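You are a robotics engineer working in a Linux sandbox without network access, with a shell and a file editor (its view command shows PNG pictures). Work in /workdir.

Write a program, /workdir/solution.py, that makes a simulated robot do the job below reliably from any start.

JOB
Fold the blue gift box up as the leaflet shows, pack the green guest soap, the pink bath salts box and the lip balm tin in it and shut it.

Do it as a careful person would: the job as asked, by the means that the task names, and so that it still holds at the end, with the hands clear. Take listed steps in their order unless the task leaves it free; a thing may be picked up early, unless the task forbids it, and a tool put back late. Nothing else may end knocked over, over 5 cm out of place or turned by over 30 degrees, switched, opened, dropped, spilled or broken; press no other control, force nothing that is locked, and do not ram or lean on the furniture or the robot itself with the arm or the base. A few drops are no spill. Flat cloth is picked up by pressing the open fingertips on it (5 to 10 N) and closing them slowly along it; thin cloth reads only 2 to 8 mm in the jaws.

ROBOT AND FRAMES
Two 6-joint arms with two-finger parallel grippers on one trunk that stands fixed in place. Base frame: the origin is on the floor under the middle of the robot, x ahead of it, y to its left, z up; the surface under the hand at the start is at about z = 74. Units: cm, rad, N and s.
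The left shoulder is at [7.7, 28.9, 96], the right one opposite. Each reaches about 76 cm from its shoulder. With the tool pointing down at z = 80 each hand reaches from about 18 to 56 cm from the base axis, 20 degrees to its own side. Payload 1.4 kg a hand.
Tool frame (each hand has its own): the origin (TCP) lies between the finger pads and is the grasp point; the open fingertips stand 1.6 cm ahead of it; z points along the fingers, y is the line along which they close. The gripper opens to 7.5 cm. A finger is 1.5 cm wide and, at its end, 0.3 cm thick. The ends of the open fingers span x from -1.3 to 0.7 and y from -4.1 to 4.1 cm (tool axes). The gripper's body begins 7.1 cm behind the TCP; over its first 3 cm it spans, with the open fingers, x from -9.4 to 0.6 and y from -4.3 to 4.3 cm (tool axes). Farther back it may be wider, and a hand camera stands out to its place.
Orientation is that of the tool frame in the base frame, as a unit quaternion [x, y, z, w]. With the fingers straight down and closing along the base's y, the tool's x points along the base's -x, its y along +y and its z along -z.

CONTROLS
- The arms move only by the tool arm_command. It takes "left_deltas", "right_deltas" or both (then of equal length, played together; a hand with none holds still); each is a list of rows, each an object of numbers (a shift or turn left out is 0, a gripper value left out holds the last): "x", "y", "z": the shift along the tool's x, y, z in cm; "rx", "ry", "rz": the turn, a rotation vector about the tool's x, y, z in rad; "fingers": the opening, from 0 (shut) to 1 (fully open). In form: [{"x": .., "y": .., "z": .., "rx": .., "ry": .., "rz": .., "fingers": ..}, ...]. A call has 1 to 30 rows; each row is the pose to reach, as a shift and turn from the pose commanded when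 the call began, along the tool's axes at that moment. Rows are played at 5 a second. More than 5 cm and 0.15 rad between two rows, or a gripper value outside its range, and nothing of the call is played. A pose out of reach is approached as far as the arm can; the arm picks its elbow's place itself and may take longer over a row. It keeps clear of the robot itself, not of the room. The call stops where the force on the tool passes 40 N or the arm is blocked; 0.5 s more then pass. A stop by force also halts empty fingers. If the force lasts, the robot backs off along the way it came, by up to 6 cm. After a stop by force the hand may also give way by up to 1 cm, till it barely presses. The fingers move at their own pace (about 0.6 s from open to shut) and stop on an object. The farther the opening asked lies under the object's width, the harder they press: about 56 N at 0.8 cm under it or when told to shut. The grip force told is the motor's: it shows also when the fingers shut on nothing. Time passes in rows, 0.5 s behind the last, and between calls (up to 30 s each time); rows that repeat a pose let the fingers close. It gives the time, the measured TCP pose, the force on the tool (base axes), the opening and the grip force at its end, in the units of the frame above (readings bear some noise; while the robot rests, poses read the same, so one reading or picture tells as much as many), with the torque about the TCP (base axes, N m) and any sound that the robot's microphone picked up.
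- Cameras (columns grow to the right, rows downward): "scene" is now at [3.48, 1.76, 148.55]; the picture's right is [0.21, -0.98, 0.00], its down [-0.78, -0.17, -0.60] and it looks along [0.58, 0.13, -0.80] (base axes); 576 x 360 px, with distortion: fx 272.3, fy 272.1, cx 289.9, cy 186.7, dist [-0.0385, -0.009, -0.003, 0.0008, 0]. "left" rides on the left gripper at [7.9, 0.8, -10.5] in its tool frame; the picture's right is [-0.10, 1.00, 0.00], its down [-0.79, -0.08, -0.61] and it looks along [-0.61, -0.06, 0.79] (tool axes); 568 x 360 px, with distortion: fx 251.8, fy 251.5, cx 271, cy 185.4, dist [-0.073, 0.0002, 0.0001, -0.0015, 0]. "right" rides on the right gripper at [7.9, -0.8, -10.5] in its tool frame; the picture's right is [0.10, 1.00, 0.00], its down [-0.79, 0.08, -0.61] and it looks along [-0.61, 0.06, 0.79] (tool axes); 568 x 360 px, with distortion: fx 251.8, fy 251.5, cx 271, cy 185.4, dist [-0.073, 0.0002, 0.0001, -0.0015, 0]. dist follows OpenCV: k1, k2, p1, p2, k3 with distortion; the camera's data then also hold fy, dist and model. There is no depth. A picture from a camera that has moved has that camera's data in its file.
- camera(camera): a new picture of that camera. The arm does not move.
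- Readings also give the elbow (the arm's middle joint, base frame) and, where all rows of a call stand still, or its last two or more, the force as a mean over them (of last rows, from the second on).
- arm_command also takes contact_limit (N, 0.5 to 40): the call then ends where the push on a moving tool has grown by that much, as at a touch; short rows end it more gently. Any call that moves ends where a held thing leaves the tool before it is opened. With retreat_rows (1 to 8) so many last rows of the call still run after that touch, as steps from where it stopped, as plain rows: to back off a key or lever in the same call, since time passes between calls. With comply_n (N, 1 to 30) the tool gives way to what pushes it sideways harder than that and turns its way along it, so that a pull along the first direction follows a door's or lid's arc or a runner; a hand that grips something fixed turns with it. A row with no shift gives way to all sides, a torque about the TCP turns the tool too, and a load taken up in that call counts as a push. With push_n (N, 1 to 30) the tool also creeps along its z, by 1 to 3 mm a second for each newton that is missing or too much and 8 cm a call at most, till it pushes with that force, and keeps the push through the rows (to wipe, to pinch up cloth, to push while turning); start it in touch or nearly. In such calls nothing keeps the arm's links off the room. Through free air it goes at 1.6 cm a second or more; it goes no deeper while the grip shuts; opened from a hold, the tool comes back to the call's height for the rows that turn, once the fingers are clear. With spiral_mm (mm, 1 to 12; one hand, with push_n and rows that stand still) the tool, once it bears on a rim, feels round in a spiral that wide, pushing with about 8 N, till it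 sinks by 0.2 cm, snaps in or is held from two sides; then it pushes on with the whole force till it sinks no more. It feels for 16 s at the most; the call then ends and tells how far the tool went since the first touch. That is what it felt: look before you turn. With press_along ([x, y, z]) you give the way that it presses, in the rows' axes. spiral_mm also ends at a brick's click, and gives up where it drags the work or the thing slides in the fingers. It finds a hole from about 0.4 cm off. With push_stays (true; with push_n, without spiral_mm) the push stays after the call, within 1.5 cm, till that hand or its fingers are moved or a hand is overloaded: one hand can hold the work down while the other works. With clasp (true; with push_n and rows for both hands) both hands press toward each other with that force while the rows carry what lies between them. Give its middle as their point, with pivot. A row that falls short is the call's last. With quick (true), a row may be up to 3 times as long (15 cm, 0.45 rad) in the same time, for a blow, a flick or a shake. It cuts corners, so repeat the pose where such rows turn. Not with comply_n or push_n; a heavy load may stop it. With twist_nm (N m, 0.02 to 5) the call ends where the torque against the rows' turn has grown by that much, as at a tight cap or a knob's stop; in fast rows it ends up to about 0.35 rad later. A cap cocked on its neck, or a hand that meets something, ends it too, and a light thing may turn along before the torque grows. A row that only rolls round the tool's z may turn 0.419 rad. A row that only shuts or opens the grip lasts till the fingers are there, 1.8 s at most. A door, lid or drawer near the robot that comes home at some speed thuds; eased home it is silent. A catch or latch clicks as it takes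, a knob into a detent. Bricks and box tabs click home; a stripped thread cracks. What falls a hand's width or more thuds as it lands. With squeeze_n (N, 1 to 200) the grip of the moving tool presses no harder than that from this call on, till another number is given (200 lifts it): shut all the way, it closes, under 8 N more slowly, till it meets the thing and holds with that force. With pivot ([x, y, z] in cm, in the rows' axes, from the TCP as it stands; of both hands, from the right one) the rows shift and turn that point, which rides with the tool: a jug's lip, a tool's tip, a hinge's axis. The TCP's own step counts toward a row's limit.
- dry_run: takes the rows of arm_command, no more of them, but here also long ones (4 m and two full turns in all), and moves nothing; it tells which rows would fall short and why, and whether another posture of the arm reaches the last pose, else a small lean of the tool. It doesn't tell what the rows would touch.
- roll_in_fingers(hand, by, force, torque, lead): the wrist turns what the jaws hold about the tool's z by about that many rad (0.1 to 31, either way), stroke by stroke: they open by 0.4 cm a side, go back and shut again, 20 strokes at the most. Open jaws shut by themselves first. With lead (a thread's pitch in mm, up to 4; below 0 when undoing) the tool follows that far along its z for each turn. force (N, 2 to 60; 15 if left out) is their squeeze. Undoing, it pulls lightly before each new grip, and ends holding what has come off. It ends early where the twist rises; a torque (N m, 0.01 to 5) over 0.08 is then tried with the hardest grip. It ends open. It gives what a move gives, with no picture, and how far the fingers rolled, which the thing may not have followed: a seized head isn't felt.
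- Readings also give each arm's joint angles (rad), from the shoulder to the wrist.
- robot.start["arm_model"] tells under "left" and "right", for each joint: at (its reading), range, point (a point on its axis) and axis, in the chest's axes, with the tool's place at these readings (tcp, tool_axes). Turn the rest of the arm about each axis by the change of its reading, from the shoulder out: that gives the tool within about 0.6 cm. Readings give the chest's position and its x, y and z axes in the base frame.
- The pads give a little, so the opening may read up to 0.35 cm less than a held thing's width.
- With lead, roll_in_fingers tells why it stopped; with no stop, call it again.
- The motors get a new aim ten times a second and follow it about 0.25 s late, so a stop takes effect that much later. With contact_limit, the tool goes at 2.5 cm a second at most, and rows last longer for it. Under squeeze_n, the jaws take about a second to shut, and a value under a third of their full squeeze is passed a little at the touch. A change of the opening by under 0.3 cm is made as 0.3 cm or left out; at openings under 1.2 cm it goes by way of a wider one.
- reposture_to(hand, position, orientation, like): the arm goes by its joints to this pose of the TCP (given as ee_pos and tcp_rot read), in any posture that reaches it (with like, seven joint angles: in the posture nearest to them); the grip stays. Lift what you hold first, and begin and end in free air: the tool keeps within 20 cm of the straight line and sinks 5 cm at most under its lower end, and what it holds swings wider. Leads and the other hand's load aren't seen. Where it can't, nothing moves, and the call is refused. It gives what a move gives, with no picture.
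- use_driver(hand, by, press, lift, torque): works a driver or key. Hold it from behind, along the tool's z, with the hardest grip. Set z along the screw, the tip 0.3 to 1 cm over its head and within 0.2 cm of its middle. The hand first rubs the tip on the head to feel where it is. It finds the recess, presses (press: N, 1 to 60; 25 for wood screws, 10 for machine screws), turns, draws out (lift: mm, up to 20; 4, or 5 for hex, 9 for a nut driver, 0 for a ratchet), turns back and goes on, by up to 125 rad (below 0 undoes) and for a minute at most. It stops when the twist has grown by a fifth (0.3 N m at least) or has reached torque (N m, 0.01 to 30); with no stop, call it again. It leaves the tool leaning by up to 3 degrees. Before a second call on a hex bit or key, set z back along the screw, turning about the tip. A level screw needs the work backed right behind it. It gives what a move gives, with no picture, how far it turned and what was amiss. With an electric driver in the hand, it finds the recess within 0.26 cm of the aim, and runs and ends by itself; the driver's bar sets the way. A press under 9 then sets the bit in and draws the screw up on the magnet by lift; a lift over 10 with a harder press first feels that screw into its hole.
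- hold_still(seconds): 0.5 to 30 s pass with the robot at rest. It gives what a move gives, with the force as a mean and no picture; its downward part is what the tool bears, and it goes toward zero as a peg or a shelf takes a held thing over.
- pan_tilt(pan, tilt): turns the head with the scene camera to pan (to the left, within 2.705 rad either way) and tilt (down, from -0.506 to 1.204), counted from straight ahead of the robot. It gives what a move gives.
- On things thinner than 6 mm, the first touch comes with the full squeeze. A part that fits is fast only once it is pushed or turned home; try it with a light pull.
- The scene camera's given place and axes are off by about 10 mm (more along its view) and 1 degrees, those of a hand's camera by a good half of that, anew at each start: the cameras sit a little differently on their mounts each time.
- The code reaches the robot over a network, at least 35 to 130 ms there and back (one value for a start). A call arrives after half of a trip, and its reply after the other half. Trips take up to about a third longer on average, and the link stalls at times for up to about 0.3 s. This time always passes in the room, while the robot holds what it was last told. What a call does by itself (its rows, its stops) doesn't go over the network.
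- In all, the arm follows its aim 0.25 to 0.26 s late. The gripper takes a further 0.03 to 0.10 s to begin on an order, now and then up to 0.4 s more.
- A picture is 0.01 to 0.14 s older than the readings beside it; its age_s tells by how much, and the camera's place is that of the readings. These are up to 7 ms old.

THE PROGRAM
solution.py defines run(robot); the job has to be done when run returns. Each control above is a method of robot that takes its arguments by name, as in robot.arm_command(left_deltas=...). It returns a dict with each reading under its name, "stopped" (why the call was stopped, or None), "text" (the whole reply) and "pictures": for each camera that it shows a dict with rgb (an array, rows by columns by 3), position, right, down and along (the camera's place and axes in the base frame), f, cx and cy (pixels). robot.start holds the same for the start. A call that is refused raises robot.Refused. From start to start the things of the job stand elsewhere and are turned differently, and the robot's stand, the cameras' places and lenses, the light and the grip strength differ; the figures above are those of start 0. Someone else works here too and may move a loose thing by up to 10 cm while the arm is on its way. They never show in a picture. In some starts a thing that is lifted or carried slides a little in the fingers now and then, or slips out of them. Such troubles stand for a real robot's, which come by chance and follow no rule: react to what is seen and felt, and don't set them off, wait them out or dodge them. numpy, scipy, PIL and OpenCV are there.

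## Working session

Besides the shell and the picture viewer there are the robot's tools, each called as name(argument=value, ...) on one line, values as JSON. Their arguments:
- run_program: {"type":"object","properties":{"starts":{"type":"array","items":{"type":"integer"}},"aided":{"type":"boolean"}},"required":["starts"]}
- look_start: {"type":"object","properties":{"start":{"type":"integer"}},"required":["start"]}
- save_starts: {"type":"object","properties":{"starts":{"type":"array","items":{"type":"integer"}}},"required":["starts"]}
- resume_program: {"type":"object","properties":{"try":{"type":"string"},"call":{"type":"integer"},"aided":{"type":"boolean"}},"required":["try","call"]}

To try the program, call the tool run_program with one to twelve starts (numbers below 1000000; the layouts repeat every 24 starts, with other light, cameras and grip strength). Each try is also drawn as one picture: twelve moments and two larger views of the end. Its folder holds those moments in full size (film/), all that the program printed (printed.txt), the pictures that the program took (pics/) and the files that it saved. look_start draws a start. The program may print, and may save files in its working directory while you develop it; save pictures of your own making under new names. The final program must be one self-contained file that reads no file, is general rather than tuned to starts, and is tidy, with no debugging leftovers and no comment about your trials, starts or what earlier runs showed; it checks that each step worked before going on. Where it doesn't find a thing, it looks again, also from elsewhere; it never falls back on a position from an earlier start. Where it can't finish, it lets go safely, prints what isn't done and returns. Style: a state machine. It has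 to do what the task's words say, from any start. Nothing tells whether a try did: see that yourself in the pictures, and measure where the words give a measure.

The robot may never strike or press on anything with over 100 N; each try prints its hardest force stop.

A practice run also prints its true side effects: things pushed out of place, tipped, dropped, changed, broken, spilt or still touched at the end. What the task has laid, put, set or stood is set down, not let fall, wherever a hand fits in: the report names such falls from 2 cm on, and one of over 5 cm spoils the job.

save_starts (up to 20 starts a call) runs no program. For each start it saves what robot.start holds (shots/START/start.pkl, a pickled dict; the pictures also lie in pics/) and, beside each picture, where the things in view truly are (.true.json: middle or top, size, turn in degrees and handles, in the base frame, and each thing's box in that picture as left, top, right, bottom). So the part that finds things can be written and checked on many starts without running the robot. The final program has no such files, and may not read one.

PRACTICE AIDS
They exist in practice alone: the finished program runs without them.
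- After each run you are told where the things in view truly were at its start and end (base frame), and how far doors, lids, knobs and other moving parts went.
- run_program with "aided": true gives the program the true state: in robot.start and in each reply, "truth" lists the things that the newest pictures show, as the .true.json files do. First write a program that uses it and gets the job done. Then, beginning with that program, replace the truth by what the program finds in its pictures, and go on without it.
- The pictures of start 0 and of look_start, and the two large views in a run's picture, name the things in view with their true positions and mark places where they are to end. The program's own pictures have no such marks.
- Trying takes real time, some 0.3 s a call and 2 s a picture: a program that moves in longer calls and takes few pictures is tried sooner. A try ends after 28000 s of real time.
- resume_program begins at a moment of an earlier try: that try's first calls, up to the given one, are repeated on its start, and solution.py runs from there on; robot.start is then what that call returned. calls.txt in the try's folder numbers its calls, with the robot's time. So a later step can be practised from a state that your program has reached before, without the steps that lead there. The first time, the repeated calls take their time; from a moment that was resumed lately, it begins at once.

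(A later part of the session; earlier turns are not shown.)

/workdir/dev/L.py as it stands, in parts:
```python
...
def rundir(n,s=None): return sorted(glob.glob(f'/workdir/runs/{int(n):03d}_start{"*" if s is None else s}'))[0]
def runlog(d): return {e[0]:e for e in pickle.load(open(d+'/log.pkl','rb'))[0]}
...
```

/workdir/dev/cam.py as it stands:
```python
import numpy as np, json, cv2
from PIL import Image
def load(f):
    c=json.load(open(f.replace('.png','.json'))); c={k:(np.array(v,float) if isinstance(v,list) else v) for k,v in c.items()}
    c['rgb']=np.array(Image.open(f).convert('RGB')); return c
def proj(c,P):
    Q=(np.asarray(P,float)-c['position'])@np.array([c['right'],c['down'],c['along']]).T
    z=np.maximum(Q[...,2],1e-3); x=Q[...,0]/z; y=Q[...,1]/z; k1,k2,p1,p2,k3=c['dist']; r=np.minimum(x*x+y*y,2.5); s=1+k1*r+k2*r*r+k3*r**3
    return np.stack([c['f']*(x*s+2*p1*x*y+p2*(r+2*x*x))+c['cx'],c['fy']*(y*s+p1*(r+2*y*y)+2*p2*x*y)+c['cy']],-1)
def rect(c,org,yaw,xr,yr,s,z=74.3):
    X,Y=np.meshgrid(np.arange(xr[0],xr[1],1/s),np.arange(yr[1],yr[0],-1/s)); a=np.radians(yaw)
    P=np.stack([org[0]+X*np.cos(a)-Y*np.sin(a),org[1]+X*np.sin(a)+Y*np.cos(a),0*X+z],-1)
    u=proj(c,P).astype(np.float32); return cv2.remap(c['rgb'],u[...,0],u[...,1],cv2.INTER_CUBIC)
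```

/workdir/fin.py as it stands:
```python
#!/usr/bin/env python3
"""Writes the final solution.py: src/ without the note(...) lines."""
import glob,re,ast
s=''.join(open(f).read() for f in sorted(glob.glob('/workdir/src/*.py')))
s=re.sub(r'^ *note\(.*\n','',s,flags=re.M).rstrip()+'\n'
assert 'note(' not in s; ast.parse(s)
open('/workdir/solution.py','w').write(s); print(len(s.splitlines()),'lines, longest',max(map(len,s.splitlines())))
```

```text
truly, parts that move: blue gift box right front ear turns from 90 (shut) to 0 (open) degrees: -0 at the start, -27.4 to 140.7 on the way, 89.5 at the end; blue gift box front wall turns from 90 (shut) to 0 (open) degrees: 0 at the start, 0 to 146.2 on the way, 89.2 at the end; blue gift box right outer wall turns from 90 (shut) to 0 (open) degrees: -0 at the start, -0.1 to 90.6 on the way, 89.6 at the end; blue gift box right wall top turns from 90 (shut) to 0 (open) degrees: 0 at the start, 0 to 156.9 on the way, 86.8 at the end; blue gift box right inner wall turns from 90 (shut) to 0 (open) degrees: 0 at the start, -0.1 to 108.9 on the way, 92.5 at the end; blue gift box left front ear turns from 90 (shut) to 0 (open) degrees: -0 at the start, -27.4 to 140.3 on the way, 89.5 at the end; blue gift box right back ear turns from 90 (shut) to 0 (open) degrees: 0 at the start, 0 to 163.6 on the way, 89.5 at the end; blue gift box back wall turns from 90 (shut) to 0 (open) degrees: -0 at the start, -0.8 to 92.3 on the way, 91.2 at the end
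274   !! left hand out of reach, approached as fa row 6 (row 6: the arm would meet the robot's body; short by 0.6 cm and 0.017 rad)
The box is folded, packed and shut.

start 205: the program ran to its end; ended at 1014 s after 539 calls; force stops 0; side effects: none; picture: runs/100_start205/film.png
truly, at the start (base frame, cm): blue gift box middle [39.7, 14.2, 74.1], turned -85.0 degrees; green guest soap middle [52.8, -35.3, 75.4], turned 173.0 degrees; blue gift box inside top [40.1, 14.3, 74.3], turned -85.0 degrees; pink bath salts box middle [53.7, -27.6, 75.4], turned 173.0 degrees; lip balm tin middle [54.6, -19.8, 75.3], turned 173.0 degrees; blue gift box right front ear middle [31.8, 1.4, 74.1], turned to -0.0 degrees (shut 90.0, open 0.0); blue gift box front wall middle [30.7, 13.5, 74.1], turned to 0.0 degrees (shut 90.0, open 0.0); blue gift box right outer wall middle [40.7, 1.3, 74.1], turned to -0.0 degrees (shut 90.0, open 0.0); blue gift box right inner wall middle [41.3, -5.6, 74.1], turned to 0.0 degrees (shut 90.0, open 0.0); blue gift box right wall top middle [41.0, -2.2, 74.1], turned to 0.0 degrees (shut 90.0, open 0.0); blue gift box left front ear middle [29.8, 25.6, 74.1], turned to -0.0 degrees (shut 90.0, open 0.0); wooden gift tray middle [53.7, -27.6, 74.5], turned 173.0 degrees; blue gift box right back ear middle [49.6, 2.9, 74.1], turned to 0.0 degrees (shut 90.0, open 0.0); blue gift box back wall middle [48.7, 15.0, 74.1], turned to -0.0 degrees (shut 90.0, open 0.0); blue gift box left outer wall middle [38.6, 27.2, 74.1], turned to -0.0 degrees (shut 90.0, open 0.0); blue gift box left wall top middle [38.4, 30.7, 74.1], turned to 0.0 degrees (shut 90.0, open 0.0)
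truly, at the end (base frame, cm): blue gift box middle [38.6, 9.9, 74.1], turned -91.0 degrees; blue gift box left wall top middle [38.7, 19.4, 80.5], turned to 85.3 degrees (shut 90.0, open 0.0); blue gift box left front ear middle [35.4, 19.5, 77.2], turned to 89.5 degrees (shut 90.0, open 0.0); blue gift box left outer wall middle [38.7, 19.8, 77.3], turned to 89.6 degrees (shut 90.0, open 0.0); blue gift box left lid wing middle [38.8, 18.6, 77.9], turned to 89.7 degrees (shut 90.0, open 0.0); blue gift box left inner wall middle [38.7, 19.0, 77.4], turned to 94.0 degrees (shut 90.0, open 0.0); blue gift box left back ear middle [42.0, 19.4, 77.1], turned to 89.5 degrees (shut 90.0, open 0.0); blue gift box front wall middle [32.6, 10.0, 77.3], turned to 89.2 degrees (shut 90.0, open 0.0); blue gift box tuck flap middle [32.9, 10.0, 77.2], turned to 88.5 degrees (shut 90.0, open 0.0); blue gift box lid middle [38.6, 9.9, 80.2], turned to 91.1 degrees (shut 90.0, open 0.0); wooden gift tray middle [53.7, -27.6, 74.5], turned 173.0 degrees; blue gift box right wall top middle [38.4, 0.4, 80.5], turned to 87.9 degrees (shut 90.0, open 0.0); blue gift box back wall middle [44.4, 9.8, 77.3], turned to 91.2 degrees (shut 90.0, open 0.0); blue gift box right front ear middle [35.1, 0.5, 77.2], turned to 89.5 degrees (shut 90.0, open 0.0); blue gift box right outer wall middle [38.4, 0.1, 77.3], turned to 89.6 degrees (shut 90.0, open 0.0); blue gift box right lid wing middle [38.5, 1.2, 77.9], turned to 90.4 degrees (shut 90.0, open 0.0)
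truly, parts that move: blue gift box right front ear turns from 90 (shut) to 0 (open) degrees: -0 at the start, -26.4 to 140.3 on the way, 89.5 at the end; blue gift box front wall turns from 90 (shut) to 0 (open) degrees: 0 at the start, 0 to 145.8 on the way, 89.2 at the end; blue gift box right outer wall turns from 90 (shut) to 0 (open) degrees: -0 at the start, -0.1 to 90.6 on the way, 89.6 at the end; blue gift box right inner wall turns from 90 (shut) to 0 (open) degrees: 0 at the start, 0 to 104.7 on the way, 92.1 at the end; blue gift box right wall top turns from 90 (shut) to 0 (open) degrees: 0 at the start, 0 to 157 on the way, 87.9 at the end; blue gift box left front ear turns from 90 (shut) to 0 (open) degrees: -0 at the start, -26.4 to 139.6 on the way, 89.5 at the end; blue gift box right back ear turns from 90 (shut) to 0 (open) degrees: 0 at the start, 0 to 160.5 on the way, 89.5 at the end; blue gift box back wall turns from 90 (shut) to 0 (open) degrees: -0 at the start, -0.2 to 92.3 on the way, 91.2 at the end
pick a gift: the fingers do not hold the salts
The box is folded, packed and shut.

start 207: the program ran to its end; ended at 1159 s after 636 calls; force stops 0; side effects: none; picture: runs/100_start207/film.png
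truly, at the start (base frame, cm): blue gift box middle [52.9, 13.4, 74.1], turned 108.0 degrees; green guest soap middle [48.5, -14.8, 75.4], turned 4.0 degrees; blue gift box inside top [52.5, 13.3, 74.3], turned 108.0 degrees; pink bath salts box middle [49.0, -22.6, 75.4], turned 4.0 degrees; lip balm tin middle [49.6, -30.4, 75.3], turned 4.0 degrees; blue gift box tuck flap middle [27.7, 5.1, 74.1], turned to -0.0 degrees (shut 90.0, open 0.0); blue gift box lid middle [35.8, 7.8, 74.1], turned to -0.0 degrees (shut 90.0, open 0.0); wooden gift tray middle [49.0, -22.6, 74.5], turned 4.0 degrees; blue gift box right lid wing middle [32.3, 18.2, 74.1], turned to 0.0 degrees (shut 90.0, open 0.0); blue gift box left lid wing middle [39.3, -2.7, 74.1], turned to 0.0 degrees (shut 90.0, open 0.0); blue gift box back wall middle [44.3, 10.6, 74.1], turned to -0.0 degrees (shut 90.0, open 0.0); blue gift box right back ear middle [40.6, 22.1, 74.1], turned to 0.0 degrees (shut 90.0, open 0.0); blue gift box left back ear middle [48.2, -0.9, 74.1], turned to 0.0 degrees (shut 90.0, open 0.0); blue gift box left inner wall middle [59.1, -5.5, 74.1], turned to 0.0 degrees (shut 90.0, open 0.0); blue gift box right outer wall middle [48.8, 25.8, 74.1], turned to -0.0 degrees (shut 90.0, open 0.0); blue gift box left wall top middle [58.1, -2.2, 74.1], turned to 0.0 degrees (shut 90.0, open 0.0)
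truly, at the end (base frame, cm): blue gift box middle [39.1, 9.1, 74.1], turned -90.0 degrees; blue gift box left wall top middle [39.0, 18.7, 80.5], turned to 85.4 degrees (shut 90.0, open 0.0); blue gift box left front ear middle [35.7, 18.6, 77.2], turned to 89.5 degrees (shut 90.0, open 0.0); blue gift box left outer wall middle [39.0, 19.0, 77.3], turned to 89.6 degrees (shut 90.0, open 0.0); blue gift box left lid wing middle [39.0, 17.8, 77.9], turned to 89.6 degrees (shut 90.0, open 0.0); blue gift box left inner wall middle [39.0, 18.3, 77.4], turned to 93.9 degrees (shut 90.0, open 0.0); blue gift box left back ear middle [42.2, 18.7, 77.1], turned to 89.5 degrees (shut 90.0, open 0.0); wooden gift tray middle [49.1, -22.6, 74.5], turned 4.0 degrees; blue gift box front wall middle [33.1, 9.1, 77.3], turned to 89.2 degrees (shut 90.0, open 0.0); blue gift box tuck flap middle [33.4, 9.1, 77.2], turned to 88.5 degrees (shut 90.0, open 0.0); blue gift box lid middle [39.1, 9.1, 80.2], turned to 91.1 degrees (shut 90.0, open 0.0); blue gift box back wall middle [44.9, 9.2, 77.3], turned to 91.2 degrees (shut 90.0, open 0.0); blue gift box right wall top middle [39.1, -0.4, 80.5], turned to 85.8 degrees (shut 90.0, open 0.0); blue gift box right front ear middle [35.8, -0.4, 77.2], turned to 89.5 degrees (shut 90.0, open 0.0); blue gift box right outer wall middle [39.2, -0.7, 77.3], turned to 89.6 degrees (shut 90.0, open 0.0); blue gift box right inner wall middle [39.1, 0.0, 77.4], turned to 93.5 degrees (shut 90.0, open 0.0)
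truly, parts that move: blue gift box tuck flap turns from 90 (shut) to 0 (open) degrees: -0 at the start, -2.4 to 130.1 on the way, 88.5 at the end; blue gift box lid turns from 90 (shut) to 0 (open) degrees: -0 at the start, -22.5 to 91.1 on the way, 91.1 at the end; blue gift box right lid wing turns from 90 (shut) to 0 (open) degrees: 0 at the start, -1.6 to 172 on the way, 90.2 at the end; blue gift box left lid wing turns from 90 (shut) to 0 (open) degrees: 0 at the start, -0.8 to 172 on the way, 89.6 at the end; blue gift box back wall turns from 90 (shut) to 0 (open) degrees: -0 at the start, -0.2 to 91.7 on the way, 91.2 at the end; blue gift box right back ear turns from 90 (shut) to 0 (open) degrees: 0 at the start, 0 to 164.1 on the way, 89.5 at the end; blue gift box left back ear turns from 90 (shut) to 0 (open) degrees: 0 at the start, -0.1 to 158.6 on the way, 89.5 at the end; blue gift box left inner wall turns from 90 (shut) to 0 (open) degrees: 0 at the start, 0 to 107.7 on the way, 93.9 at the end
right inner wall: the right wall top has not stayed up
The box is folded, packed and shut.

start 212: the program ran to its end; ended at 1035 s after 551 calls; force stops 0; side effects: none; picture: runs/100_start212/film.png
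truly, at the start (base frame, cm): blue gift box middle [46.2, -3.7, 74.1], turned 6.0 degrees; green guest soap middle [41.3, -23.7, 75.4], turned 10.0 degrees; blue gift box inside top [46.1, -3.3, 74.3], turned 6.0 degrees; pink bath salts box middle [42.7, -31.4, 75.4], turned 10.0 degrees; lip balm tin middle [44.1, -39.0, 75.3], turned 10.0 degrees; blue gift box left back ear middle [33.2, 3.9, 74.1], turned to 0.0 degrees (shut 90.0, open 0.0); blue gift box left inner wall middle [26.4, -5.8, 74.1], turned to -0.0 degrees (shut 90.0, open 0.0); blue gift box left wall top middle [29.8, -5.4, 74.1], turned to -0.0 degrees (shut 90.0, open 0.0); blue gift box left outer wall middle [33.2, -5.1, 74.1], turned to -0.0 degrees (shut 90.0, open 0.0); blue gift box left lid wing middle [33.3, 13.0, 74.1], turned to 0.0 degrees (shut 90.0, open 0.0); blue gift box left front ear middle [35.0, -13.9, 74.1], turned to -0.0 degrees (shut 90.0, open 0.0); blue gift box back wall middle [45.2, 5.3, 74.1], turned to -0.0 degrees (shut 90.0, open 0.0); wooden gift tray middle [42.7, -31.4, 74.5], turned 10.0 degrees; blue gift box lid middle [44.3, 14.1, 74.1], turned to -0.0 degrees (shut 90.0, open 0.0); blue gift box front wall middle [47.1, -12.7, 74.1], turned to 0.0 degrees (shut 90.0, open 0.0); blue gift box tuck flap middle [43.4, 22.6, 74.1], turned to -0.0 degrees (shut 90.0, open 0.0)
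truly, at the end (base frame, cm): blue gift box middle [38.5, 10.0, 74.1], turned -87.0 degrees; wooden gift tray middle [42.7, -31.4, 74.5], turned 10.0 degrees; blue gift box left wall top middle [37.9, 19.5, 80.5], turned to 84.9 degrees (shut 90.0, open 0.0); blue gift box left front ear middle [34.6, 19.3, 77.2], turned to 89.5 degrees (shut 90.0, open 0.0); blue gift box left outer wall middle [37.9, 19.8, 77.3], turned to 89.6 degrees (shut 90.0, open 0.0); blue gift box left inner wall middle [37.9, 19.1, 77.4], turned to 94.4 degrees (shut 90.0, open 0.0); blue gift box left lid wing middle [38.0, 18.7, 77.9], turned to 90.2 degrees (shut 90.0, open 0.0); blue gift box left back ear middle [41.1, 19.7, 77.1], turned to 89.5 degrees (shut 90.0, open 0.0); blue gift box front wall middle [32.5, 9.7, 77.3], turned to 89.2 degrees (shut 90.0, open 0.0); blue gift box lid middle [38.5, 10.0, 80.2], turned to 91.1 degrees (shut 90.0, open 0.0); blue gift box tuck flap middle [32.8, 9.7, 77.2], turned to 88.5 degrees (shut 90.0, open 0.0); blue gift box right wall top middle [39.0, 0.5, 80.5], turned to 85.9 degrees (shut 90.0, open 0.0); blue gift box back wall middle [44.3, 10.4, 77.3], turned to 91.2 degrees (shut 90.0, open 0.0); blue gift box right outer wall middle [39.0, 0.2, 77.3], turned to 89.6 degrees (shut 90.0, open 0.0); blue gift box right inner wall middle [39.0, 0.9, 77.4], turned to 93.4 degrees (shut 90.0, open 0.0); blue gift box right lid wing middle [39.0, 1.3, 77.9], turned to 89.1 degrees (shut 90.0, open 0.0)
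truly, parts that move: blue gift box left back ear turns from 90 (shut) to 0 (open) degrees: 0 at the start, -0.1 to 158.5 on the way, 89.5 at the end; blue gift box left inner wall turns from 90 (shut) to 0 (open) degrees: -0 at the start, -0 to 107.6 on the way, 94.4 at the end; blue gift box left wall top turns from 90 (shut) to 0 (open) degrees: -0 at the start, -0.1 to 156.9 on the way, 84.9 at the end; blue gift box left outer wall turns from 90 (shut) to 0 (open) degrees: -0 at the start, -0 to 90.4 on the way, 89.6 at the end; blue gift box left lid wing turns from 90 (shut) to 0 (open) degrees: 0 at the start, -0.7 to 172 on the way, 90.2 at the end; blue gift box left front ear turns from 90 (shut) to 0 (open) degrees: -0 at the start, -26 to 140.6 on the way, 89.5 at the end; blue gift box back wall turns from 90 (shut) to 0 (open) degrees: -0 at the start, -0.2 to 92.3 on the way, 91.2 at the end; blue gift box lid turns from 90 (shut) to 0 (open) degrees: -0 at the start, -22.1 to 91.1 on the way, 91.1 at the end
The box is folded, packed and shut.

start 215: the program ran to its end; ended at 961 s after 506 calls; force stops 0; side effects: none; picture: runs/100_start215/film.png
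truly, at the start (base frame, cm): blue gift box middle [44.5, 14.3, 74.1], turned -94.0 degrees; green guest soap middle [49.6, -20.5, 75.4], turned 75.0 degrees; blue gift box inside top [44.9, 14.3, 74.3], turned -94.0 degrees; pink bath salts box middle [57.1, -22.5, 75.4], turned 75.0 degrees; lip balm tin middle [64.6, -24.5, 75.3], turned 75.0 degrees; blue gift box front wall middle [35.5, 15.0, 74.1], turned to 0.0 degrees (shut 90.0, open 0.0); blue gift box right front ear middle [34.8, 2.9, 74.1], turned to -0.0 degrees (shut 90.0, open 0.0); blue gift box left front ear middle [36.5, 27.1, 74.1], turned to -0.0 degrees (shut 90.0, open 0.0); blue gift box right outer wall middle [43.6, 1.4, 74.1], turned to -0.0 degrees (shut 90.0, open 0.0); blue gift box right wall top middle [43.3, -2.1, 74.1], turned to 0.0 degrees (shut 90.0, open 0.0); blue gift box right inner wall middle [43.1, -5.5, 74.1], turned to 0.0 degrees (shut 90.0, open 0.0); blue gift box left outer wall middle [45.4, 27.3, 74.1], turned to -0.0 degrees (shut 90.0, open 0.0); blue gift box back wall middle [53.6, 13.7, 74.1], turned to -0.0 degrees (shut 90.0, open 0.0); blue gift box left wall top middle [45.7, 30.8, 74.1], turned to 0.0 degrees (shut 90.0, open 0.0); blue gift box right back ear middle [52.5, 1.6, 74.1], turned to 0.0 degrees (shut 90.0, open 0.0); blue gift box left inner wall middle [45.9, 34.2, 74.1], turned to 0.0 degrees (shut 90.0, open 0.0)
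truly, at the end (base frame, cm): blue gift box middle [38.9, 10.6, 74.1], turned -87.0 degrees; blue gift box left wall top middle [38.4, 20.1, 80.5], turned to 81.4 degrees (shut 90.0, open 0.0); blue gift box left front ear middle [35.1, 19.9, 77.2], turned to 89.5 degrees (shut 90.0, open 0.0); blue gift box left outer wall middle [38.4, 20.4, 77.3], turned to 89.6 degrees (shut 90.0, open 0.0); blue gift box left inner wall middle [38.4, 19.7, 77.5], turned to 97.8 degrees (shut 90.0, open 0.0); blue gift box left lid wing middle [38.5, 19.3, 77.9], turned to 90.3 degrees (shut 90.0, open 0.0); blue gift box left back ear middle [41.6, 20.3, 77.1], turned to 89.5 degrees (shut 90.0, open 0.0); blue gift box front wall middle [33.0, 10.3, 77.3], turned to 89.2 degrees (shut 90.0, open 0.0); blue gift box tuck flap middle [33.3, 10.3, 77.2], turned to 88.5 degrees (shut 90.0, open 0.0); blue gift box lid middle [38.9, 10.6, 80.2], turned to 91.1 degrees (shut 90.0, open 0.0); blue gift box back wall middle [44.7, 10.9, 77.3], turned to 91.2 degrees (shut 90.0, open 0.0); blue gift box right wall top middle [39.4, 1.1, 80.5], turned to 83.5 degrees (shut 90.0, open 0.0); wooden gift tray middle [57.1, -22.5, 74.5], turned 75.0 degrees; blue gift box right front ear middle [36.1, 0.9, 77.2], turned to 89.5 degrees (shut 90.0, open 0.0); blue gift box right outer wall middle [39.4, 0.7, 77.3], turned to 89.6 degrees (shut 90.0, open 0.0); blue gift box right inner wall middle [39.4, 1.5, 77.4], turned to 95.8 degrees (shut 90.0, open 0.0)
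truly, parts that move: blue gift box front wall turns from 90 (shut) to 0 (open) degrees: 0 at the start, 0 to 145.4 on the way, 89.2 at the end; blue gift box right front ear turns from 90 (shut) to 0 (open) degrees: -0 at the start, -25.1 to 140.4 on the way, 89.5 at the end; blue gift box left front ear turns from 90 (shut) to 0 (open) degrees: -0 at the start, -25.1 to 140 on the way, 89.5 at the end; blue gift box right outer wall turns from 90 (shut) to 0 (open) degrees: -0 at the start, -0.1 to 90.6 on the way, 89.6 at the end; blue gift box right wall top turns from 90 (shut) to 0 (open) degrees: 0 at the start, -0.3 to 156.9 on the way, 83.5 at the end; blue gift box right inner wall turns from 90 (shut) to 0 (open) degrees: 0 at the start, 0 to 108.2 on the way, 95.8 at the end; blue gift box left outer wall turns from 90 (shut) to 0 (open) degrees: -0 at the start, -0 to 90.4 on the way, 89.6 at the end; blue gift box back wall turns from 90 (shut) to 0 (open) degrees: -0 at the start, -0.7 to 92.3 on the way, 91.2 at the end
The box is folded, packed and shut.
```

```bash
cd /workdir; grep -B14 -A4 "FAILED" runs/100_start207/notes.txt | cut -c1-150; echo; grep -B8 -A10 "FAILED" runs/100_start205/notes.txt | cut -c1-190; echo; for d in runs/100_start*; do echo $d $(grep " put " $d/notes.txt | grep -v "##" | tail -1 | cut -c1-170); done
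```

```text
280 seen 249 0.01 err(0.0 1.1 2.7) front=87 Rfe=83 
280 fold right front ear 84  
## right inner wall call 280
285 edge 0 -0.13 [-0.18 -0.07] -0.48  
286 carried -0.92 81.07 -0.45  
291 swept 24.2 30.98 -0.39 [-1.11  2.29 -0.2 ]  
292 swept 48.5 62.87 0.31 [ 0.3  0.8 -0.2]  
293 swept 72.8 87.83 0.82 [-0.4 -0.2 -0.7]  
294 swept 97.1 108.51 0.67 [0.1 0.2 0.4]  
295 swept 121.4 130.39 0.26 [ 1.51 -0.99  0.8 ]  
296 swept 145.7 154.01 -0.34 [ 1.8  -0.59  0.2 ]  
297 swept 170.0 178.71 -0.68 [ 0.9 -0.2  0.6]  
303 seen 182 0.01 err(0.1 1.4 2.2)  
303 fold right wall top 4  
303 FAILED right inner wall: the right wall top has not stayed up
320 seen 342 0.0 err(0.1 1.1 2.4)  
320 recovered err(0.1 1.1 2.4) right wall top:0  
## right inner wall2 call 320
326 holding left [-5.21  1.86 -0.22]  

376 down [-5.17  0.35  2.79]  
383 seen 208 0.0 err(0.6 0.4 0.3)  
383 put soap [-5.56  0.83] soap(-5.6 1.2 1.3 y0 t0)  
## pick a gift2 call 383
384 seen 206 0.0 err(0.6 0.4 0.4)  
385 gifts salts:err(1.0 0.3 2) tin:err(0.8 0.4 -83)  
387 closer salts err(0.3 0.1 2)  
390 gripped 0.0 30  
390 FAILED pick a gift2: the fingers do not hold the salts
407 seen 205 0.0 err(0.6 0.3 0.4)  
407 recovered err(0.6 0.3 0.4)   
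## place the box2 call 407
## pick a gift3 call 407
408 seen 216 0.0 err(0.6 0.3 0.4)  
409 gifts salts:err(1.0 0.3 2) tin:err(0.8 0.4 -83)  
411 closer salts err(0.3 0.1 0)  
414 gripped 3.96 30  
## put the gift in2 call 415
417 seen 202 0.0 err(0.6 0.4 0.3)  

runs/100_start172 463 put tin [5.54 1.06] soap(-5.7 1.3 1.3 y-1 t0) salts(-0.3 1.0 1.3 y0 t0) tin(5.4 1.4 1.2 y-27 t0)
runs/100_start180 442 put tin [5.39 1.37] soap(-5.6 0.8 1.3 y-1 t0) salts(-0.2 0.4 1.3 y-1 t0) tin(5.4 1.7 1.2 y-82 t0)
runs/100_start193 468 put tin [5.48 0.39] soap(-5.7 0.8 1.3 y0 t0) salts(-0.3 0.8 1.3 y0 t0) tin(5.4 1.0 1.2 y36 t0)
runs/100_start195 427 put tin [5.35 0.48] soap(-5.5 1.1 1.3 y-1 t0) salts(-0.3 0.8 1.3 y0 t0) tin(5.3 0.9 1.2 y62 t0)
runs/100_start197 419 put tin [5.48 0.64] soap(-5.5 0.8 1.3 y0 t0) salts(-0.1 0.8 1.3 y2 t0) tin(5.5 1.0 1.2 y79 t0)
runs/100_start199 455 put tin [5.11 0.36] soap(-5.7 1.0 1.3 y1 t0) salts(-0.5 0.9 1.3 y0 t0) tin(5.0 1.0 1.2 y-72 t0)
runs/100_start201 425 put tin [5.52 0.76] soap(-5.4 0.8 1.3 y1 t0) salts(-0.3 0.8 1.3 y-1 t0) tin(5.4 1.1 1.2 y-69 t0)
runs/100_start203 421 put tin [5.37 0.44] soap(-5.7 0.7 1.3 y0 t0) salts(-0.3 0.7 1.3 y0 t0) tin(5.2 1.0 1.2 y3 t0)
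runs/100_start205 445 put tin [5.48 0.85] soap(-5.7 1.1 1.3 y0 t0) salts(-0.3 1.2 1.3 y1 t0) tin(5.4 1.5 1.2 y-17 t0)
runs/100_start207 542 put tin [5.4 0.85] soap(-5.5 1.1 1.3 y0 t0) salts(-0.3 1.2 1.3 y-1 t0) tin(5.2 1.4 1.2 y5 t0)
runs/100_start212 457 put tin [5.37 0.63] soap(-5.6 1.1 1.3 y0 t0) salts(-0.3 1.0 1.3 y1 t0) tin(5.3 1.2 1.2 y26 t0)
runs/100_start215 412 put tin [5.61 0.49] soap(-5.7 1.1 1.3 y0 t0) salts(-0.3 1.1 1.3 y0 t0) tin(5.4 0.9 1.2 y70 t0)
```

View /workdir/runs/100_start205/film.png

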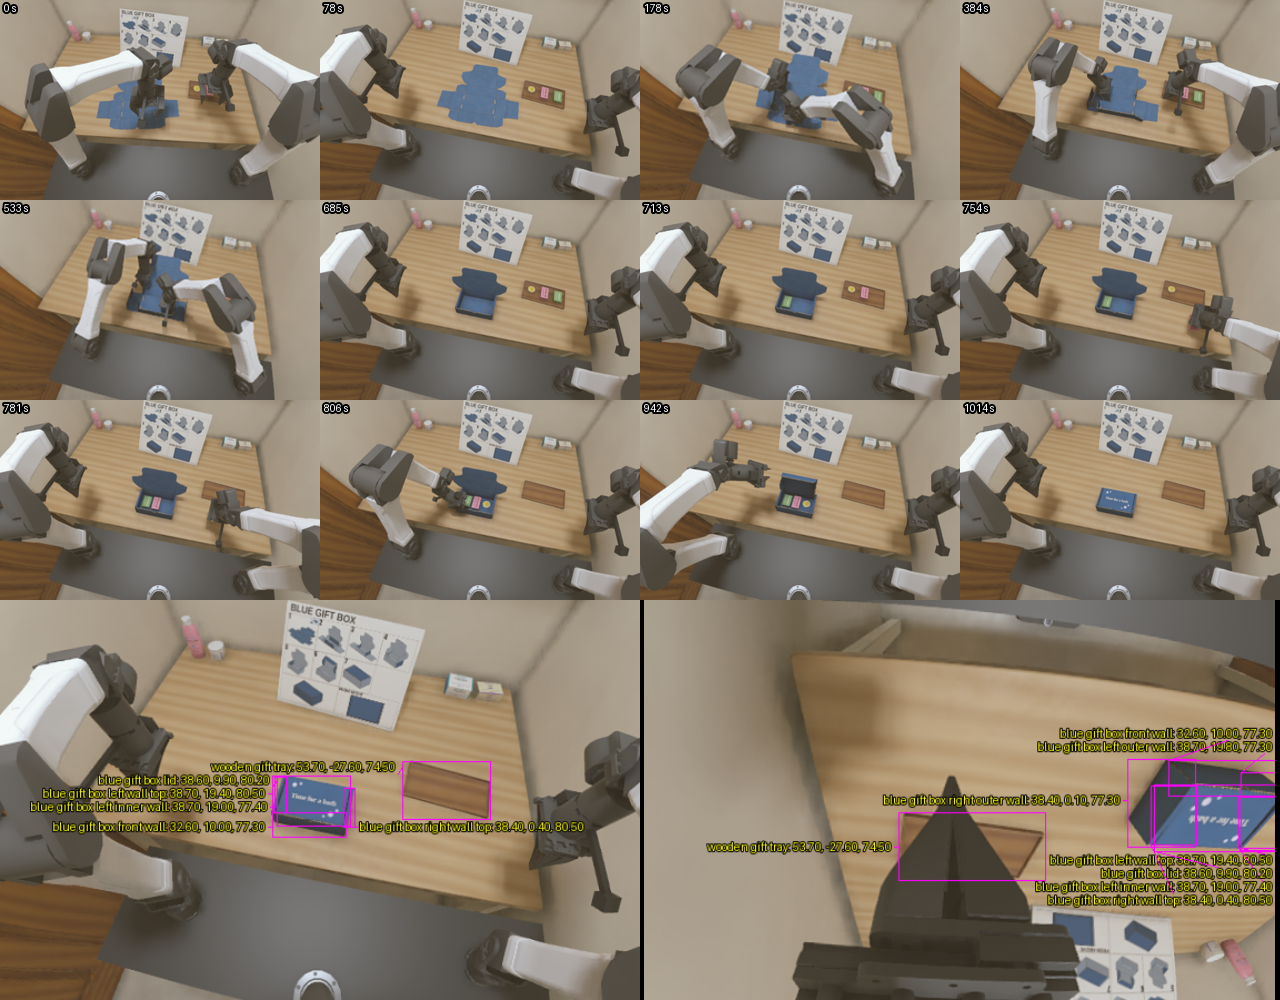

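```bash
cd /workdir && cat > /tmp/t5.py <<'E'
exec(open('/workdir/dev/L.py').read())
L=runlog(rundir(100,205))
for c in (387,388,389,390,391,392,411,412,413,414,415):
    e=L[c]; r=e[3]
    t=[(x['centre'],x['yaw'],x['tilt']) for x in r.get('truth',[]) if 'salts' in x['name']]
    print(c,e[1],r.get('time_s'),r.get('right_ee_pos'),np.round(e[2]['right'][0],1),r.get('right_finger_gap'),r.get('right_gripper_force'),r.get('right_wrist_force'),t,r.get('heard'),r.get('stopped'))
E
python3 /tmp/t5.py
```

```text
387 camera None None [ 49.9 -26.9  88.1] None None None [([53.7, -27.6, 75.4], 173.0, 0)] None None
388 arm_command 717.5 [53.43, -27.49, 80.41] [ 53.6 -27.4  80.3] 7.49 0.0 [0.1, 0.1, 0.7] [([53.7, -29.4, 75.4], 171.0, 0)] None None
389 arm_command 718.8 [54.17, -27.53, 77.72] [ 53.6 -27.4  76.3] 7.49 0.1 [-1.3, 0.8, 4.1] [([54.7, -32.8, 75.4], 164.0, 0)] None None
390 arm_command 724.0 [54.39, -27.97, 77.68] [ 53.6 -27.4  76.3] 0.0 45.9 [-1.0, 0.2, 3.2] [([55.2, -30.0, 75.4], 160.0, 0)] None None
391 arm_command 724.8 [54.52, -28.23, 77.9] [ 54.6 -27.9  77.6] 0.0 46.4 [1.8, 0.0, -1.3] [([55.2, -30.0, 75.4], 160.0, 0)] None None
392 arm_command 725.6 [54.55, -28.17, 77.91] [ 54.6 -27.9  77.6] 0.0 46.1 [-0.7, -0.9, -0.5] [([55.2, -30.0, 75.4], 160.0, 0)] None None
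411 camera None None [ 51.5 -28.2  88.1] None None None [([55.2, -30.0, 75.4], 160.0, 0)] None None
412 arm_command 745.3 [55.05, -29.79, 80.34] [ 55.2 -29.7  80.3] 7.49 0.0 [-2.5, -0.7, 0.6] [([55.2, -30.0, 75.4], 160.0, 0)] None None
413 arm_command 746.5 [54.82, -29.7, 76.28] [ 55.2 -29.7  76.3] 7.49 0.1 [-0.5, -0.2, -0.1] [([55.2, -30.0, 75.4], 160.0, 0)] None None
414 arm_command 749.7 [54.7, -29.73, 76.14] [ 55.2 -29.7  76.3] 3.96 16.4 [-0.1, 0.5, -0.1] [([55.2, -30.0, 75.4], 160.0, 0)] None None
415 arm_command 751.3 [54.64, -29.79, 81.28] [ 55.2 -29.7  81.3] 3.96 15.8 [3.2, 1.1, -1.7] [([55.1, -30.0, 80.5], 160.0, 1)] None None
```

```bash
cd /workdir && ./fin.py && python3 -c "import solution; print('ok')" && diff old/solution_098.py solution.py; grep -c -E "truth|note\(|pickle|open\(" solution.py
```

```text
1572 lines, longest 130
ok
1102c1102,1103
<         work, name = self.worker(side), HAND[side] + ' inner wall'
---
>         """Stands the inner wall up; of its two creases, that of the wall's top takes the fold."""
>         work, name = self.worker(side), HAND[side] + ' wall top'
1108,1109c1109
<         self.box.folds[HAND[side] + ' wall top'] = 40
<         self.see_fold(name, 55, 25)
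---
>         self.see_fold(name, 96, 64)
1523c1523
<     'left inner wall': State(Job.inner_wall, [LEFT], creases=['left inner wall']),
---
>     'left inner wall': State(Job.inner_wall, [LEFT], creases=['left wall top']),
1526c1526
<     'right inner wall': State(Job.inner_wall, [RIGHT], creases=['right inner wall']),
---
>     'right inner wall': State(Job.inner_wall, [RIGHT], creases=['right wall top']),
0
```

run_program(starts=[244,252,241,245,246,249,253,255,257,259,261,263])

```text
start 244: the program ran to its end; ended at 1004 s after 545 calls; force stops 0; side effects: none; picture: runs/101_start244/film.png
truly, at the start (base frame, cm): blue gift box middle [44.3, 17.7, 74.1], turned -63.0 degrees; green guest soap middle [41.9, -27.6, 75.4], turned 178.0 degrees; blue gift box inside top [44.7, 17.8, 74.3], turned -63.0 degrees; pink bath salts box middle [42.1, -19.8, 75.4], turned 178.0 degrees; lip balm tin middle [42.3, -12.0, 75.3], turned 178.0 degrees; blue gift box front wall middle [36.3, 13.6, 74.1], turned to 0.0 degrees (shut 90.0, open 0.0); blue gift box left front ear middle [30.9, 24.5, 74.1], turned to -0.0 degrees (shut 90.0, open 0.0); wooden gift tray middle [42.1, -19.8, 74.5], turned 178.0 degrees; blue gift box right front ear middle [41.8, 2.8, 74.1], turned to -0.0 degrees (shut 90.0, open 0.0); blue gift box left outer wall middle [38.5, 29.3, 74.1], turned to -0.0 degrees (shut 90.0, open 0.0); blue gift box left wall top middle [37.0, 32.4, 74.1], turned to 0.0 degrees (shut 90.0, open 0.0); blue gift box right outer wall middle [50.2, 6.0, 74.1], turned to -0.0 degrees (shut 90.0, open 0.0); blue gift box left inner wall middle [35.4, 35.5, 74.1], turned to 0.0 degrees (shut 90.0, open 0.0); blue gift box right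 wall top middle [51.7, 2.9, 74.1], turned to 0.0 degrees (shut 90.0, open 0.0); blue gift box back wall middle [52.4, 21.7, 74.1], turned to -0.0 degrees (shut 90.0, open 0.0); blue gift box right inner wall middle [53.2, -0.1, 74.1], turned to 0.0 degrees (shut 90.0, open 0.0)
truly, at the end (base frame, cm): blue gift box middle [37.8, 10.3, 74.1], turned -85.0 degrees; blue gift box left wall top middle [37.0, 19.8, 80.5], turned to 81.2 degrees (shut 90.0, open 0.0); blue gift box left front ear middle [33.7, 19.5, 77.2], turned to 89.5 degrees (shut 90.0, open 0.0); blue gift box left outer wall middle [37.0, 20.1, 77.3], turned to 89.6 degrees (shut 90.0, open 0.0); blue gift box left inner wall middle [37.0, 19.4, 77.5], turned to 98.0 degrees (shut 90.0, open 0.0); blue gift box left lid wing middle [37.1, 19.0, 77.9], turned to 90.1 degrees (shut 90.0, open 0.0); blue gift box left back ear middle [40.2, 20.0, 77.1], turned to 89.5 degrees (shut 90.0, open 0.0); wooden gift tray middle [42.1, -19.8, 74.5], turned 178.0 degrees; blue gift box lid middle [37.8, 10.3, 80.2], turned to 91.1 degrees (shut 90.0, open 0.0); blue gift box front wall middle [31.8, 9.8, 77.3], turned to 89.2 degrees (shut 90.0, open 0.0); blue gift box tuck flap middle [32.1, 9.8, 77.2], turned to 88.5 degrees (shut 90.0, open 0.0); blue gift box back wall middle [43.6, 10.8, 77.3], turned to 91.2 degrees (shut 90.0, open 0.0); blue gift box right wall top middle [38.5, 0.8, 80.5], turned to 85.4 degrees (shut 90.0, open 0.0); blue gift box right outer wall middle [38.6, 0.5, 77.3], turned to 89.6 degrees (shut 90.0, open 0.0); blue gift box right inner wall middle [38.5, 1.2, 77.4], turned to 93.9 degrees (shut 90.0, open 0.0); blue gift box right lid wing middle [38.5, 1.6, 77.9], turned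 to 90.1 degrees (shut 90.0, open 0.0)
truly, parts that move: blue gift box front wall turns from 90 (shut) to 0 (open) degrees: 0 at the start, 0 to 145.6 on the way, 89.2 at the end; blue gift box left front ear turns from 90 (shut) to 0 (open) degrees: -0 at the start, -25.7 to 139.2 on the way, 89.5 at the end; blue gift box right front ear turns from 90 (shut) to 0 (open) degrees: -0 at the start, -25.7 to 140.6 on the way, 89.5 at the end; blue gift box left outer wall turns from 90 (shut) to 0 (open) degrees: -0 at the start, -0 to 90.4 on the way, 89.6 at the end; blue gift box left wall top turns from 90 (shut) to 0 (open) degrees: 0 at the start, 0 to 157 on the way, 81.2 at the end; blue gift box right outer wall turns from 90 (shut) to 0 (open) degrees: -0 at the start, -0.1 to 90.7 on the way, 89.6 at the end; blue gift box left inner wall turns from 90 (shut) to 0 (open) degrees: 0 at the start, 0 to 106.9 on the way, 98 at the end; blue gift box right wall top turns from 90 (shut) to 0 (open) degrees: 0 at the start, -0.1 to 156.6 on the way, 85.4 at the end
The box is folded, packed and shut.

start 252: the program ran to its end; ended at 1034 s after 551 calls; force stops 0; side effects: none; picture: runs/101_start252/film.png
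truly, at the start (base frame, cm): blue gift box middle [40.3, 20.7, 74.2], turned -130.0 degrees; green guest soap middle [33.3, -19.7, 75.4], turned 122.0 degrees; blue gift box inside top [40.6, 20.5, 74.3], turned -130.0 degrees; pink bath salts box middle [40.0, -15.6, 75.4], turned 122.0 degrees; lip balm tin middle [46.6, -11.5, 75.3], turned 122.0 degrees; blue gift box right outer wall middle [31.9, 10.8, 74.2], turned to -0.0 degrees (shut 90.0, open 0.0); blue gift box right wall top middle [29.7, 8.1, 74.2], turned to 0.0 degrees (shut 90.0, open 0.0); blue gift box right front ear middle [25.7, 17.2, 74.2], turned to -0.0 degrees (shut 90.0, open 0.0); blue gift box right inner wall middle [27.5, 5.5, 74.2], turned to 0.0 degrees (shut 90.0, open 0.0); wooden gift tray middle [39.9, -15.6, 74.5], turned 122.0 degrees; blue gift box right back ear middle [39.3, 5.7, 74.2], turned to -0.0 degrees (shut 90.0, open 0.0); blue gift box front wall middle [33.4, 26.5, 74.2], turned to -0.0 degrees (shut 90.0, open 0.0); blue gift box back wall middle [47.2, 14.9, 74.2], turned to -0.0 degrees (shut 90.0, open 0.0); blue gift box right lid wing middle [47.0, 0.7, 74.2], turned to -0.0 degrees (shut 90.0, open 0.0); blue gift box lid middle [54.0, 9.2, 74.2], turned to 0.0 degrees (shut 90.0, open 0.0); blue gift box left outer wall middle [48.7, 30.7, 74.2], turned to -0.0 degrees (shut 90.0, open 0.0)
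truly, at the end (base frame, cm): blue gift box middle [38.6, 10.5, 74.1], turned -87.0 degrees; blue gift box left wall top middle [38.1, 20.0, 80.5], turned to 85.6 degrees (shut 90.0, open 0.0); blue gift box left front ear middle [34.8, 19.9, 77.2], turned to 89.5 degrees (shut 90.0, open 0.0); blue gift box left outer wall middle [38.1, 20.4, 77.3], turned to 89.6 degrees (shut 90.0, open 0.0); blue gift box left lid wing middle [38.2, 19.2, 77.9], turned to 90.0 degrees (shut 90.0, open 0.0); blue gift box left inner wall middle [38.1, 19.7, 77.4], turned to 93.7 degrees (shut 90.0, open 0.0); blue gift box left back ear middle [41.3, 20.2, 77.1], turned to 89.5 degrees (shut 90.0, open 0.0); wooden gift tray middle [39.9, -15.6, 74.5], turned 122.0 degrees; blue gift box front wall middle [32.7, 10.2, 77.3], turned to 89.2 degrees (shut 90.0, open 0.0); blue gift box lid middle [38.6, 10.5, 80.2], turned to 91.1 degrees (shut 90.0, open 0.0); blue gift box tuck flap middle [33.0, 10.3, 77.2], turned to 88.5 degrees (shut 90.0, open 0.0); blue gift box back wall middle [44.4, 10.8, 77.3], turned to 91.2 degrees (shut 90.0, open 0.0); blue gift box right wall top middle [39.0, 1.0, 80.5], turned to 86.3 degrees (shut 90.0, open 0.0); blue gift box right front ear middle [35.7, 0.9, 77.2], turned to 89.5 degrees (shut 90.0, open 0.0); blue gift box right outer wall middle [39.1, 0.7, 77.3], turned to 89.6 degrees (shut 90.0, open 0.0); blue gift box right inner wall middle [39.0, 1.4, 77.4], turned to 93.0 degrees (shut 90.0, open 0.0)
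truly, parts that move: blue gift box right outer wall turns from 90 (shut) to 0 (open) degrees: -0 at the start, -0.1 to 90.6 on the way, 89.6 at the end; blue gift box right wall top turns from 90 (shut) to 0 (open) degrees: 0 at the start, 0 to 156.8 on the way, 86.3 at the end; blue gift box right front ear turns from 90 (shut) to 0 (open) degrees: -0 at the start, -23.2 to 140.6 on the way, 89.5 at the end; blue gift box right inner wall turns from 90 (shut) to 0 (open) degrees: 0 at the start, 0 to 110.9 on the way, 93 at the end; blue gift box right back ear turns from 90 (shut) to 0 (open) degrees: -0 at the start, -0.1 to 162.5 on the way, 89.5 at the end; blue gift box front wall turns from 90 (shut) to 0 (open) degrees: -0 at the start, -0 to 144.7 on the way, 89.2 at the end; blue gift box back wall turns from 90 (shut) to 0 (open) degrees: -0 at the start, -0.2 to 92.3 on the way, 91.2 at the end; blue gift box right lid wing turns from 90 (shut) to 0 (open) degrees: -0 at the start, -2.6 to 172 on the way, 90 at the end
stopped in row 9 (right hand): the arm was blocked (hand on something outside); the commanded pose is now the measured one
stopped in row 9 (right hand): the arm was blocked (hand on something outside); the commanded pose is now the measured one
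The box is folded, packed and shut.

start 241: the program ran to its end; ended at 1025 s after 559 calls; force stops 1, the hardest at 40 N; side effects: none; picture: runs/101_start241/film.png
truly, at the start (base frame, cm): blue gift box middle [42.7, 20.6, 74.1], turned -27.0 degrees; green guest soap middle [36.6, -16.6, 75.4], turned 37.0 degrees; blue gift box inside top [42.8, 21.0, 74.3], turned -27.0 degrees; pink bath salts box middle [41.3, -22.8, 75.4], turned 37.0 degrees; lip balm tin middle [46.1, -29.1, 75.3], turned 37.0 degrees; wooden gift tray middle [41.3, -22.8, 74.5], turned 37.0 degrees; blue gift box left front ear middle [27.8, 18.1, 74.1], turned to -0.0 degrees (shut 90.0, open 0.0); blue gift box front wall middle [38.6, 12.5, 74.1], turned to 0.0 degrees (shut 90.0, open 0.0); blue gift box left outer wall middle [31.0, 26.4, 74.1], turned to -0.0 degrees (shut 90.0, open 0.0); blue gift box left wall top middle [27.9, 28.0, 74.1], turned to -0.0 degrees (shut 90.0, open 0.0); blue gift box left inner wall middle [24.9, 29.5, 74.1], turned to 0.0 degrees (shut 90.0, open 0.0); blue gift box right front ear middle [49.5, 7.2, 74.1], turned to -0.0 degrees (shut 90.0, open 0.0); blue gift box left back ear middle [35.8, 34.0, 74.1], turned to 0.0 degrees (shut 90.0, open 0.0); blue gift box back wall middle [46.7, 28.7, 74.1], turned to -0.0 degrees (shut 90.0, open 0.0); blue gift box right outer wall middle [54.3, 14.8, 74.1], turned to -0.0 degrees (shut 90.0, open 0.0); blue gift box right wall top middle [57.4, 13.2, 74.1], turned to 0.0 degrees (shut 90.0, open 0.0)
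truly, at the end (base frame, cm): blue gift box middle [40.1, 10.3, 74.1], turned -87.0 degrees; blue gift box left wall top middle [39.5, 19.8, 80.5], turned to 83.6 degrees (shut 90.0, open 0.0); wooden gift tray middle [41.3, -22.8, 74.5], turned 37.0 degrees; blue gift box left front ear middle [36.2, 19.6, 77.2], turned to 89.5 degrees (shut 90.0, open 0.0); blue gift box left outer wall middle [39.5, 20.1, 77.3], turned to 89.6 degrees (shut 90.0, open 0.0); blue gift box left inner wall middle [39.5, 19.4, 77.4], turned to 95.7 degrees (shut 90.0, open 0.0); blue gift box left lid wing middle [39.6, 18.9, 77.9], turned to 90.2 degrees (shut 90.0, open 0.0); blue gift box left back ear middle [42.7, 19.9, 77.1], turned to 89.5 degrees (shut 90.0, open 0.0); blue gift box front wall middle [34.2, 9.9, 77.3], turned to 89.2 degrees (shut 90.0, open 0.0); blue gift box lid middle [40.1, 10.3, 80.2], turned to 91.1 degrees (shut 90.0, open 0.0); blue gift box tuck flap middle [34.5, 9.9, 77.2], turned to 88.5 degrees (shut 90.0, open 0.0); blue gift box back wall middle [45.9, 10.6, 77.3], turned to 91.2 degrees (shut 90.0, open 0.0); blue gift box right wall top middle [40.7, 0.8, 80.5], turned to 84.1 degrees (shut 90.0, open 0.0); blue gift box right outer wall middle [40.7, 0.4, 77.3], turned to 89.6 degrees (shut 90.0, open 0.0); blue gift box right inner wall middle [40.6, 1.1, 77.4], turned to 95.2 degrees (shut 90.0, open 0.0); blue gift box right lid wing middle [40.7, 1.5, 77.9], turned to 89.2 degrees (shut 90.0, open 0.0)
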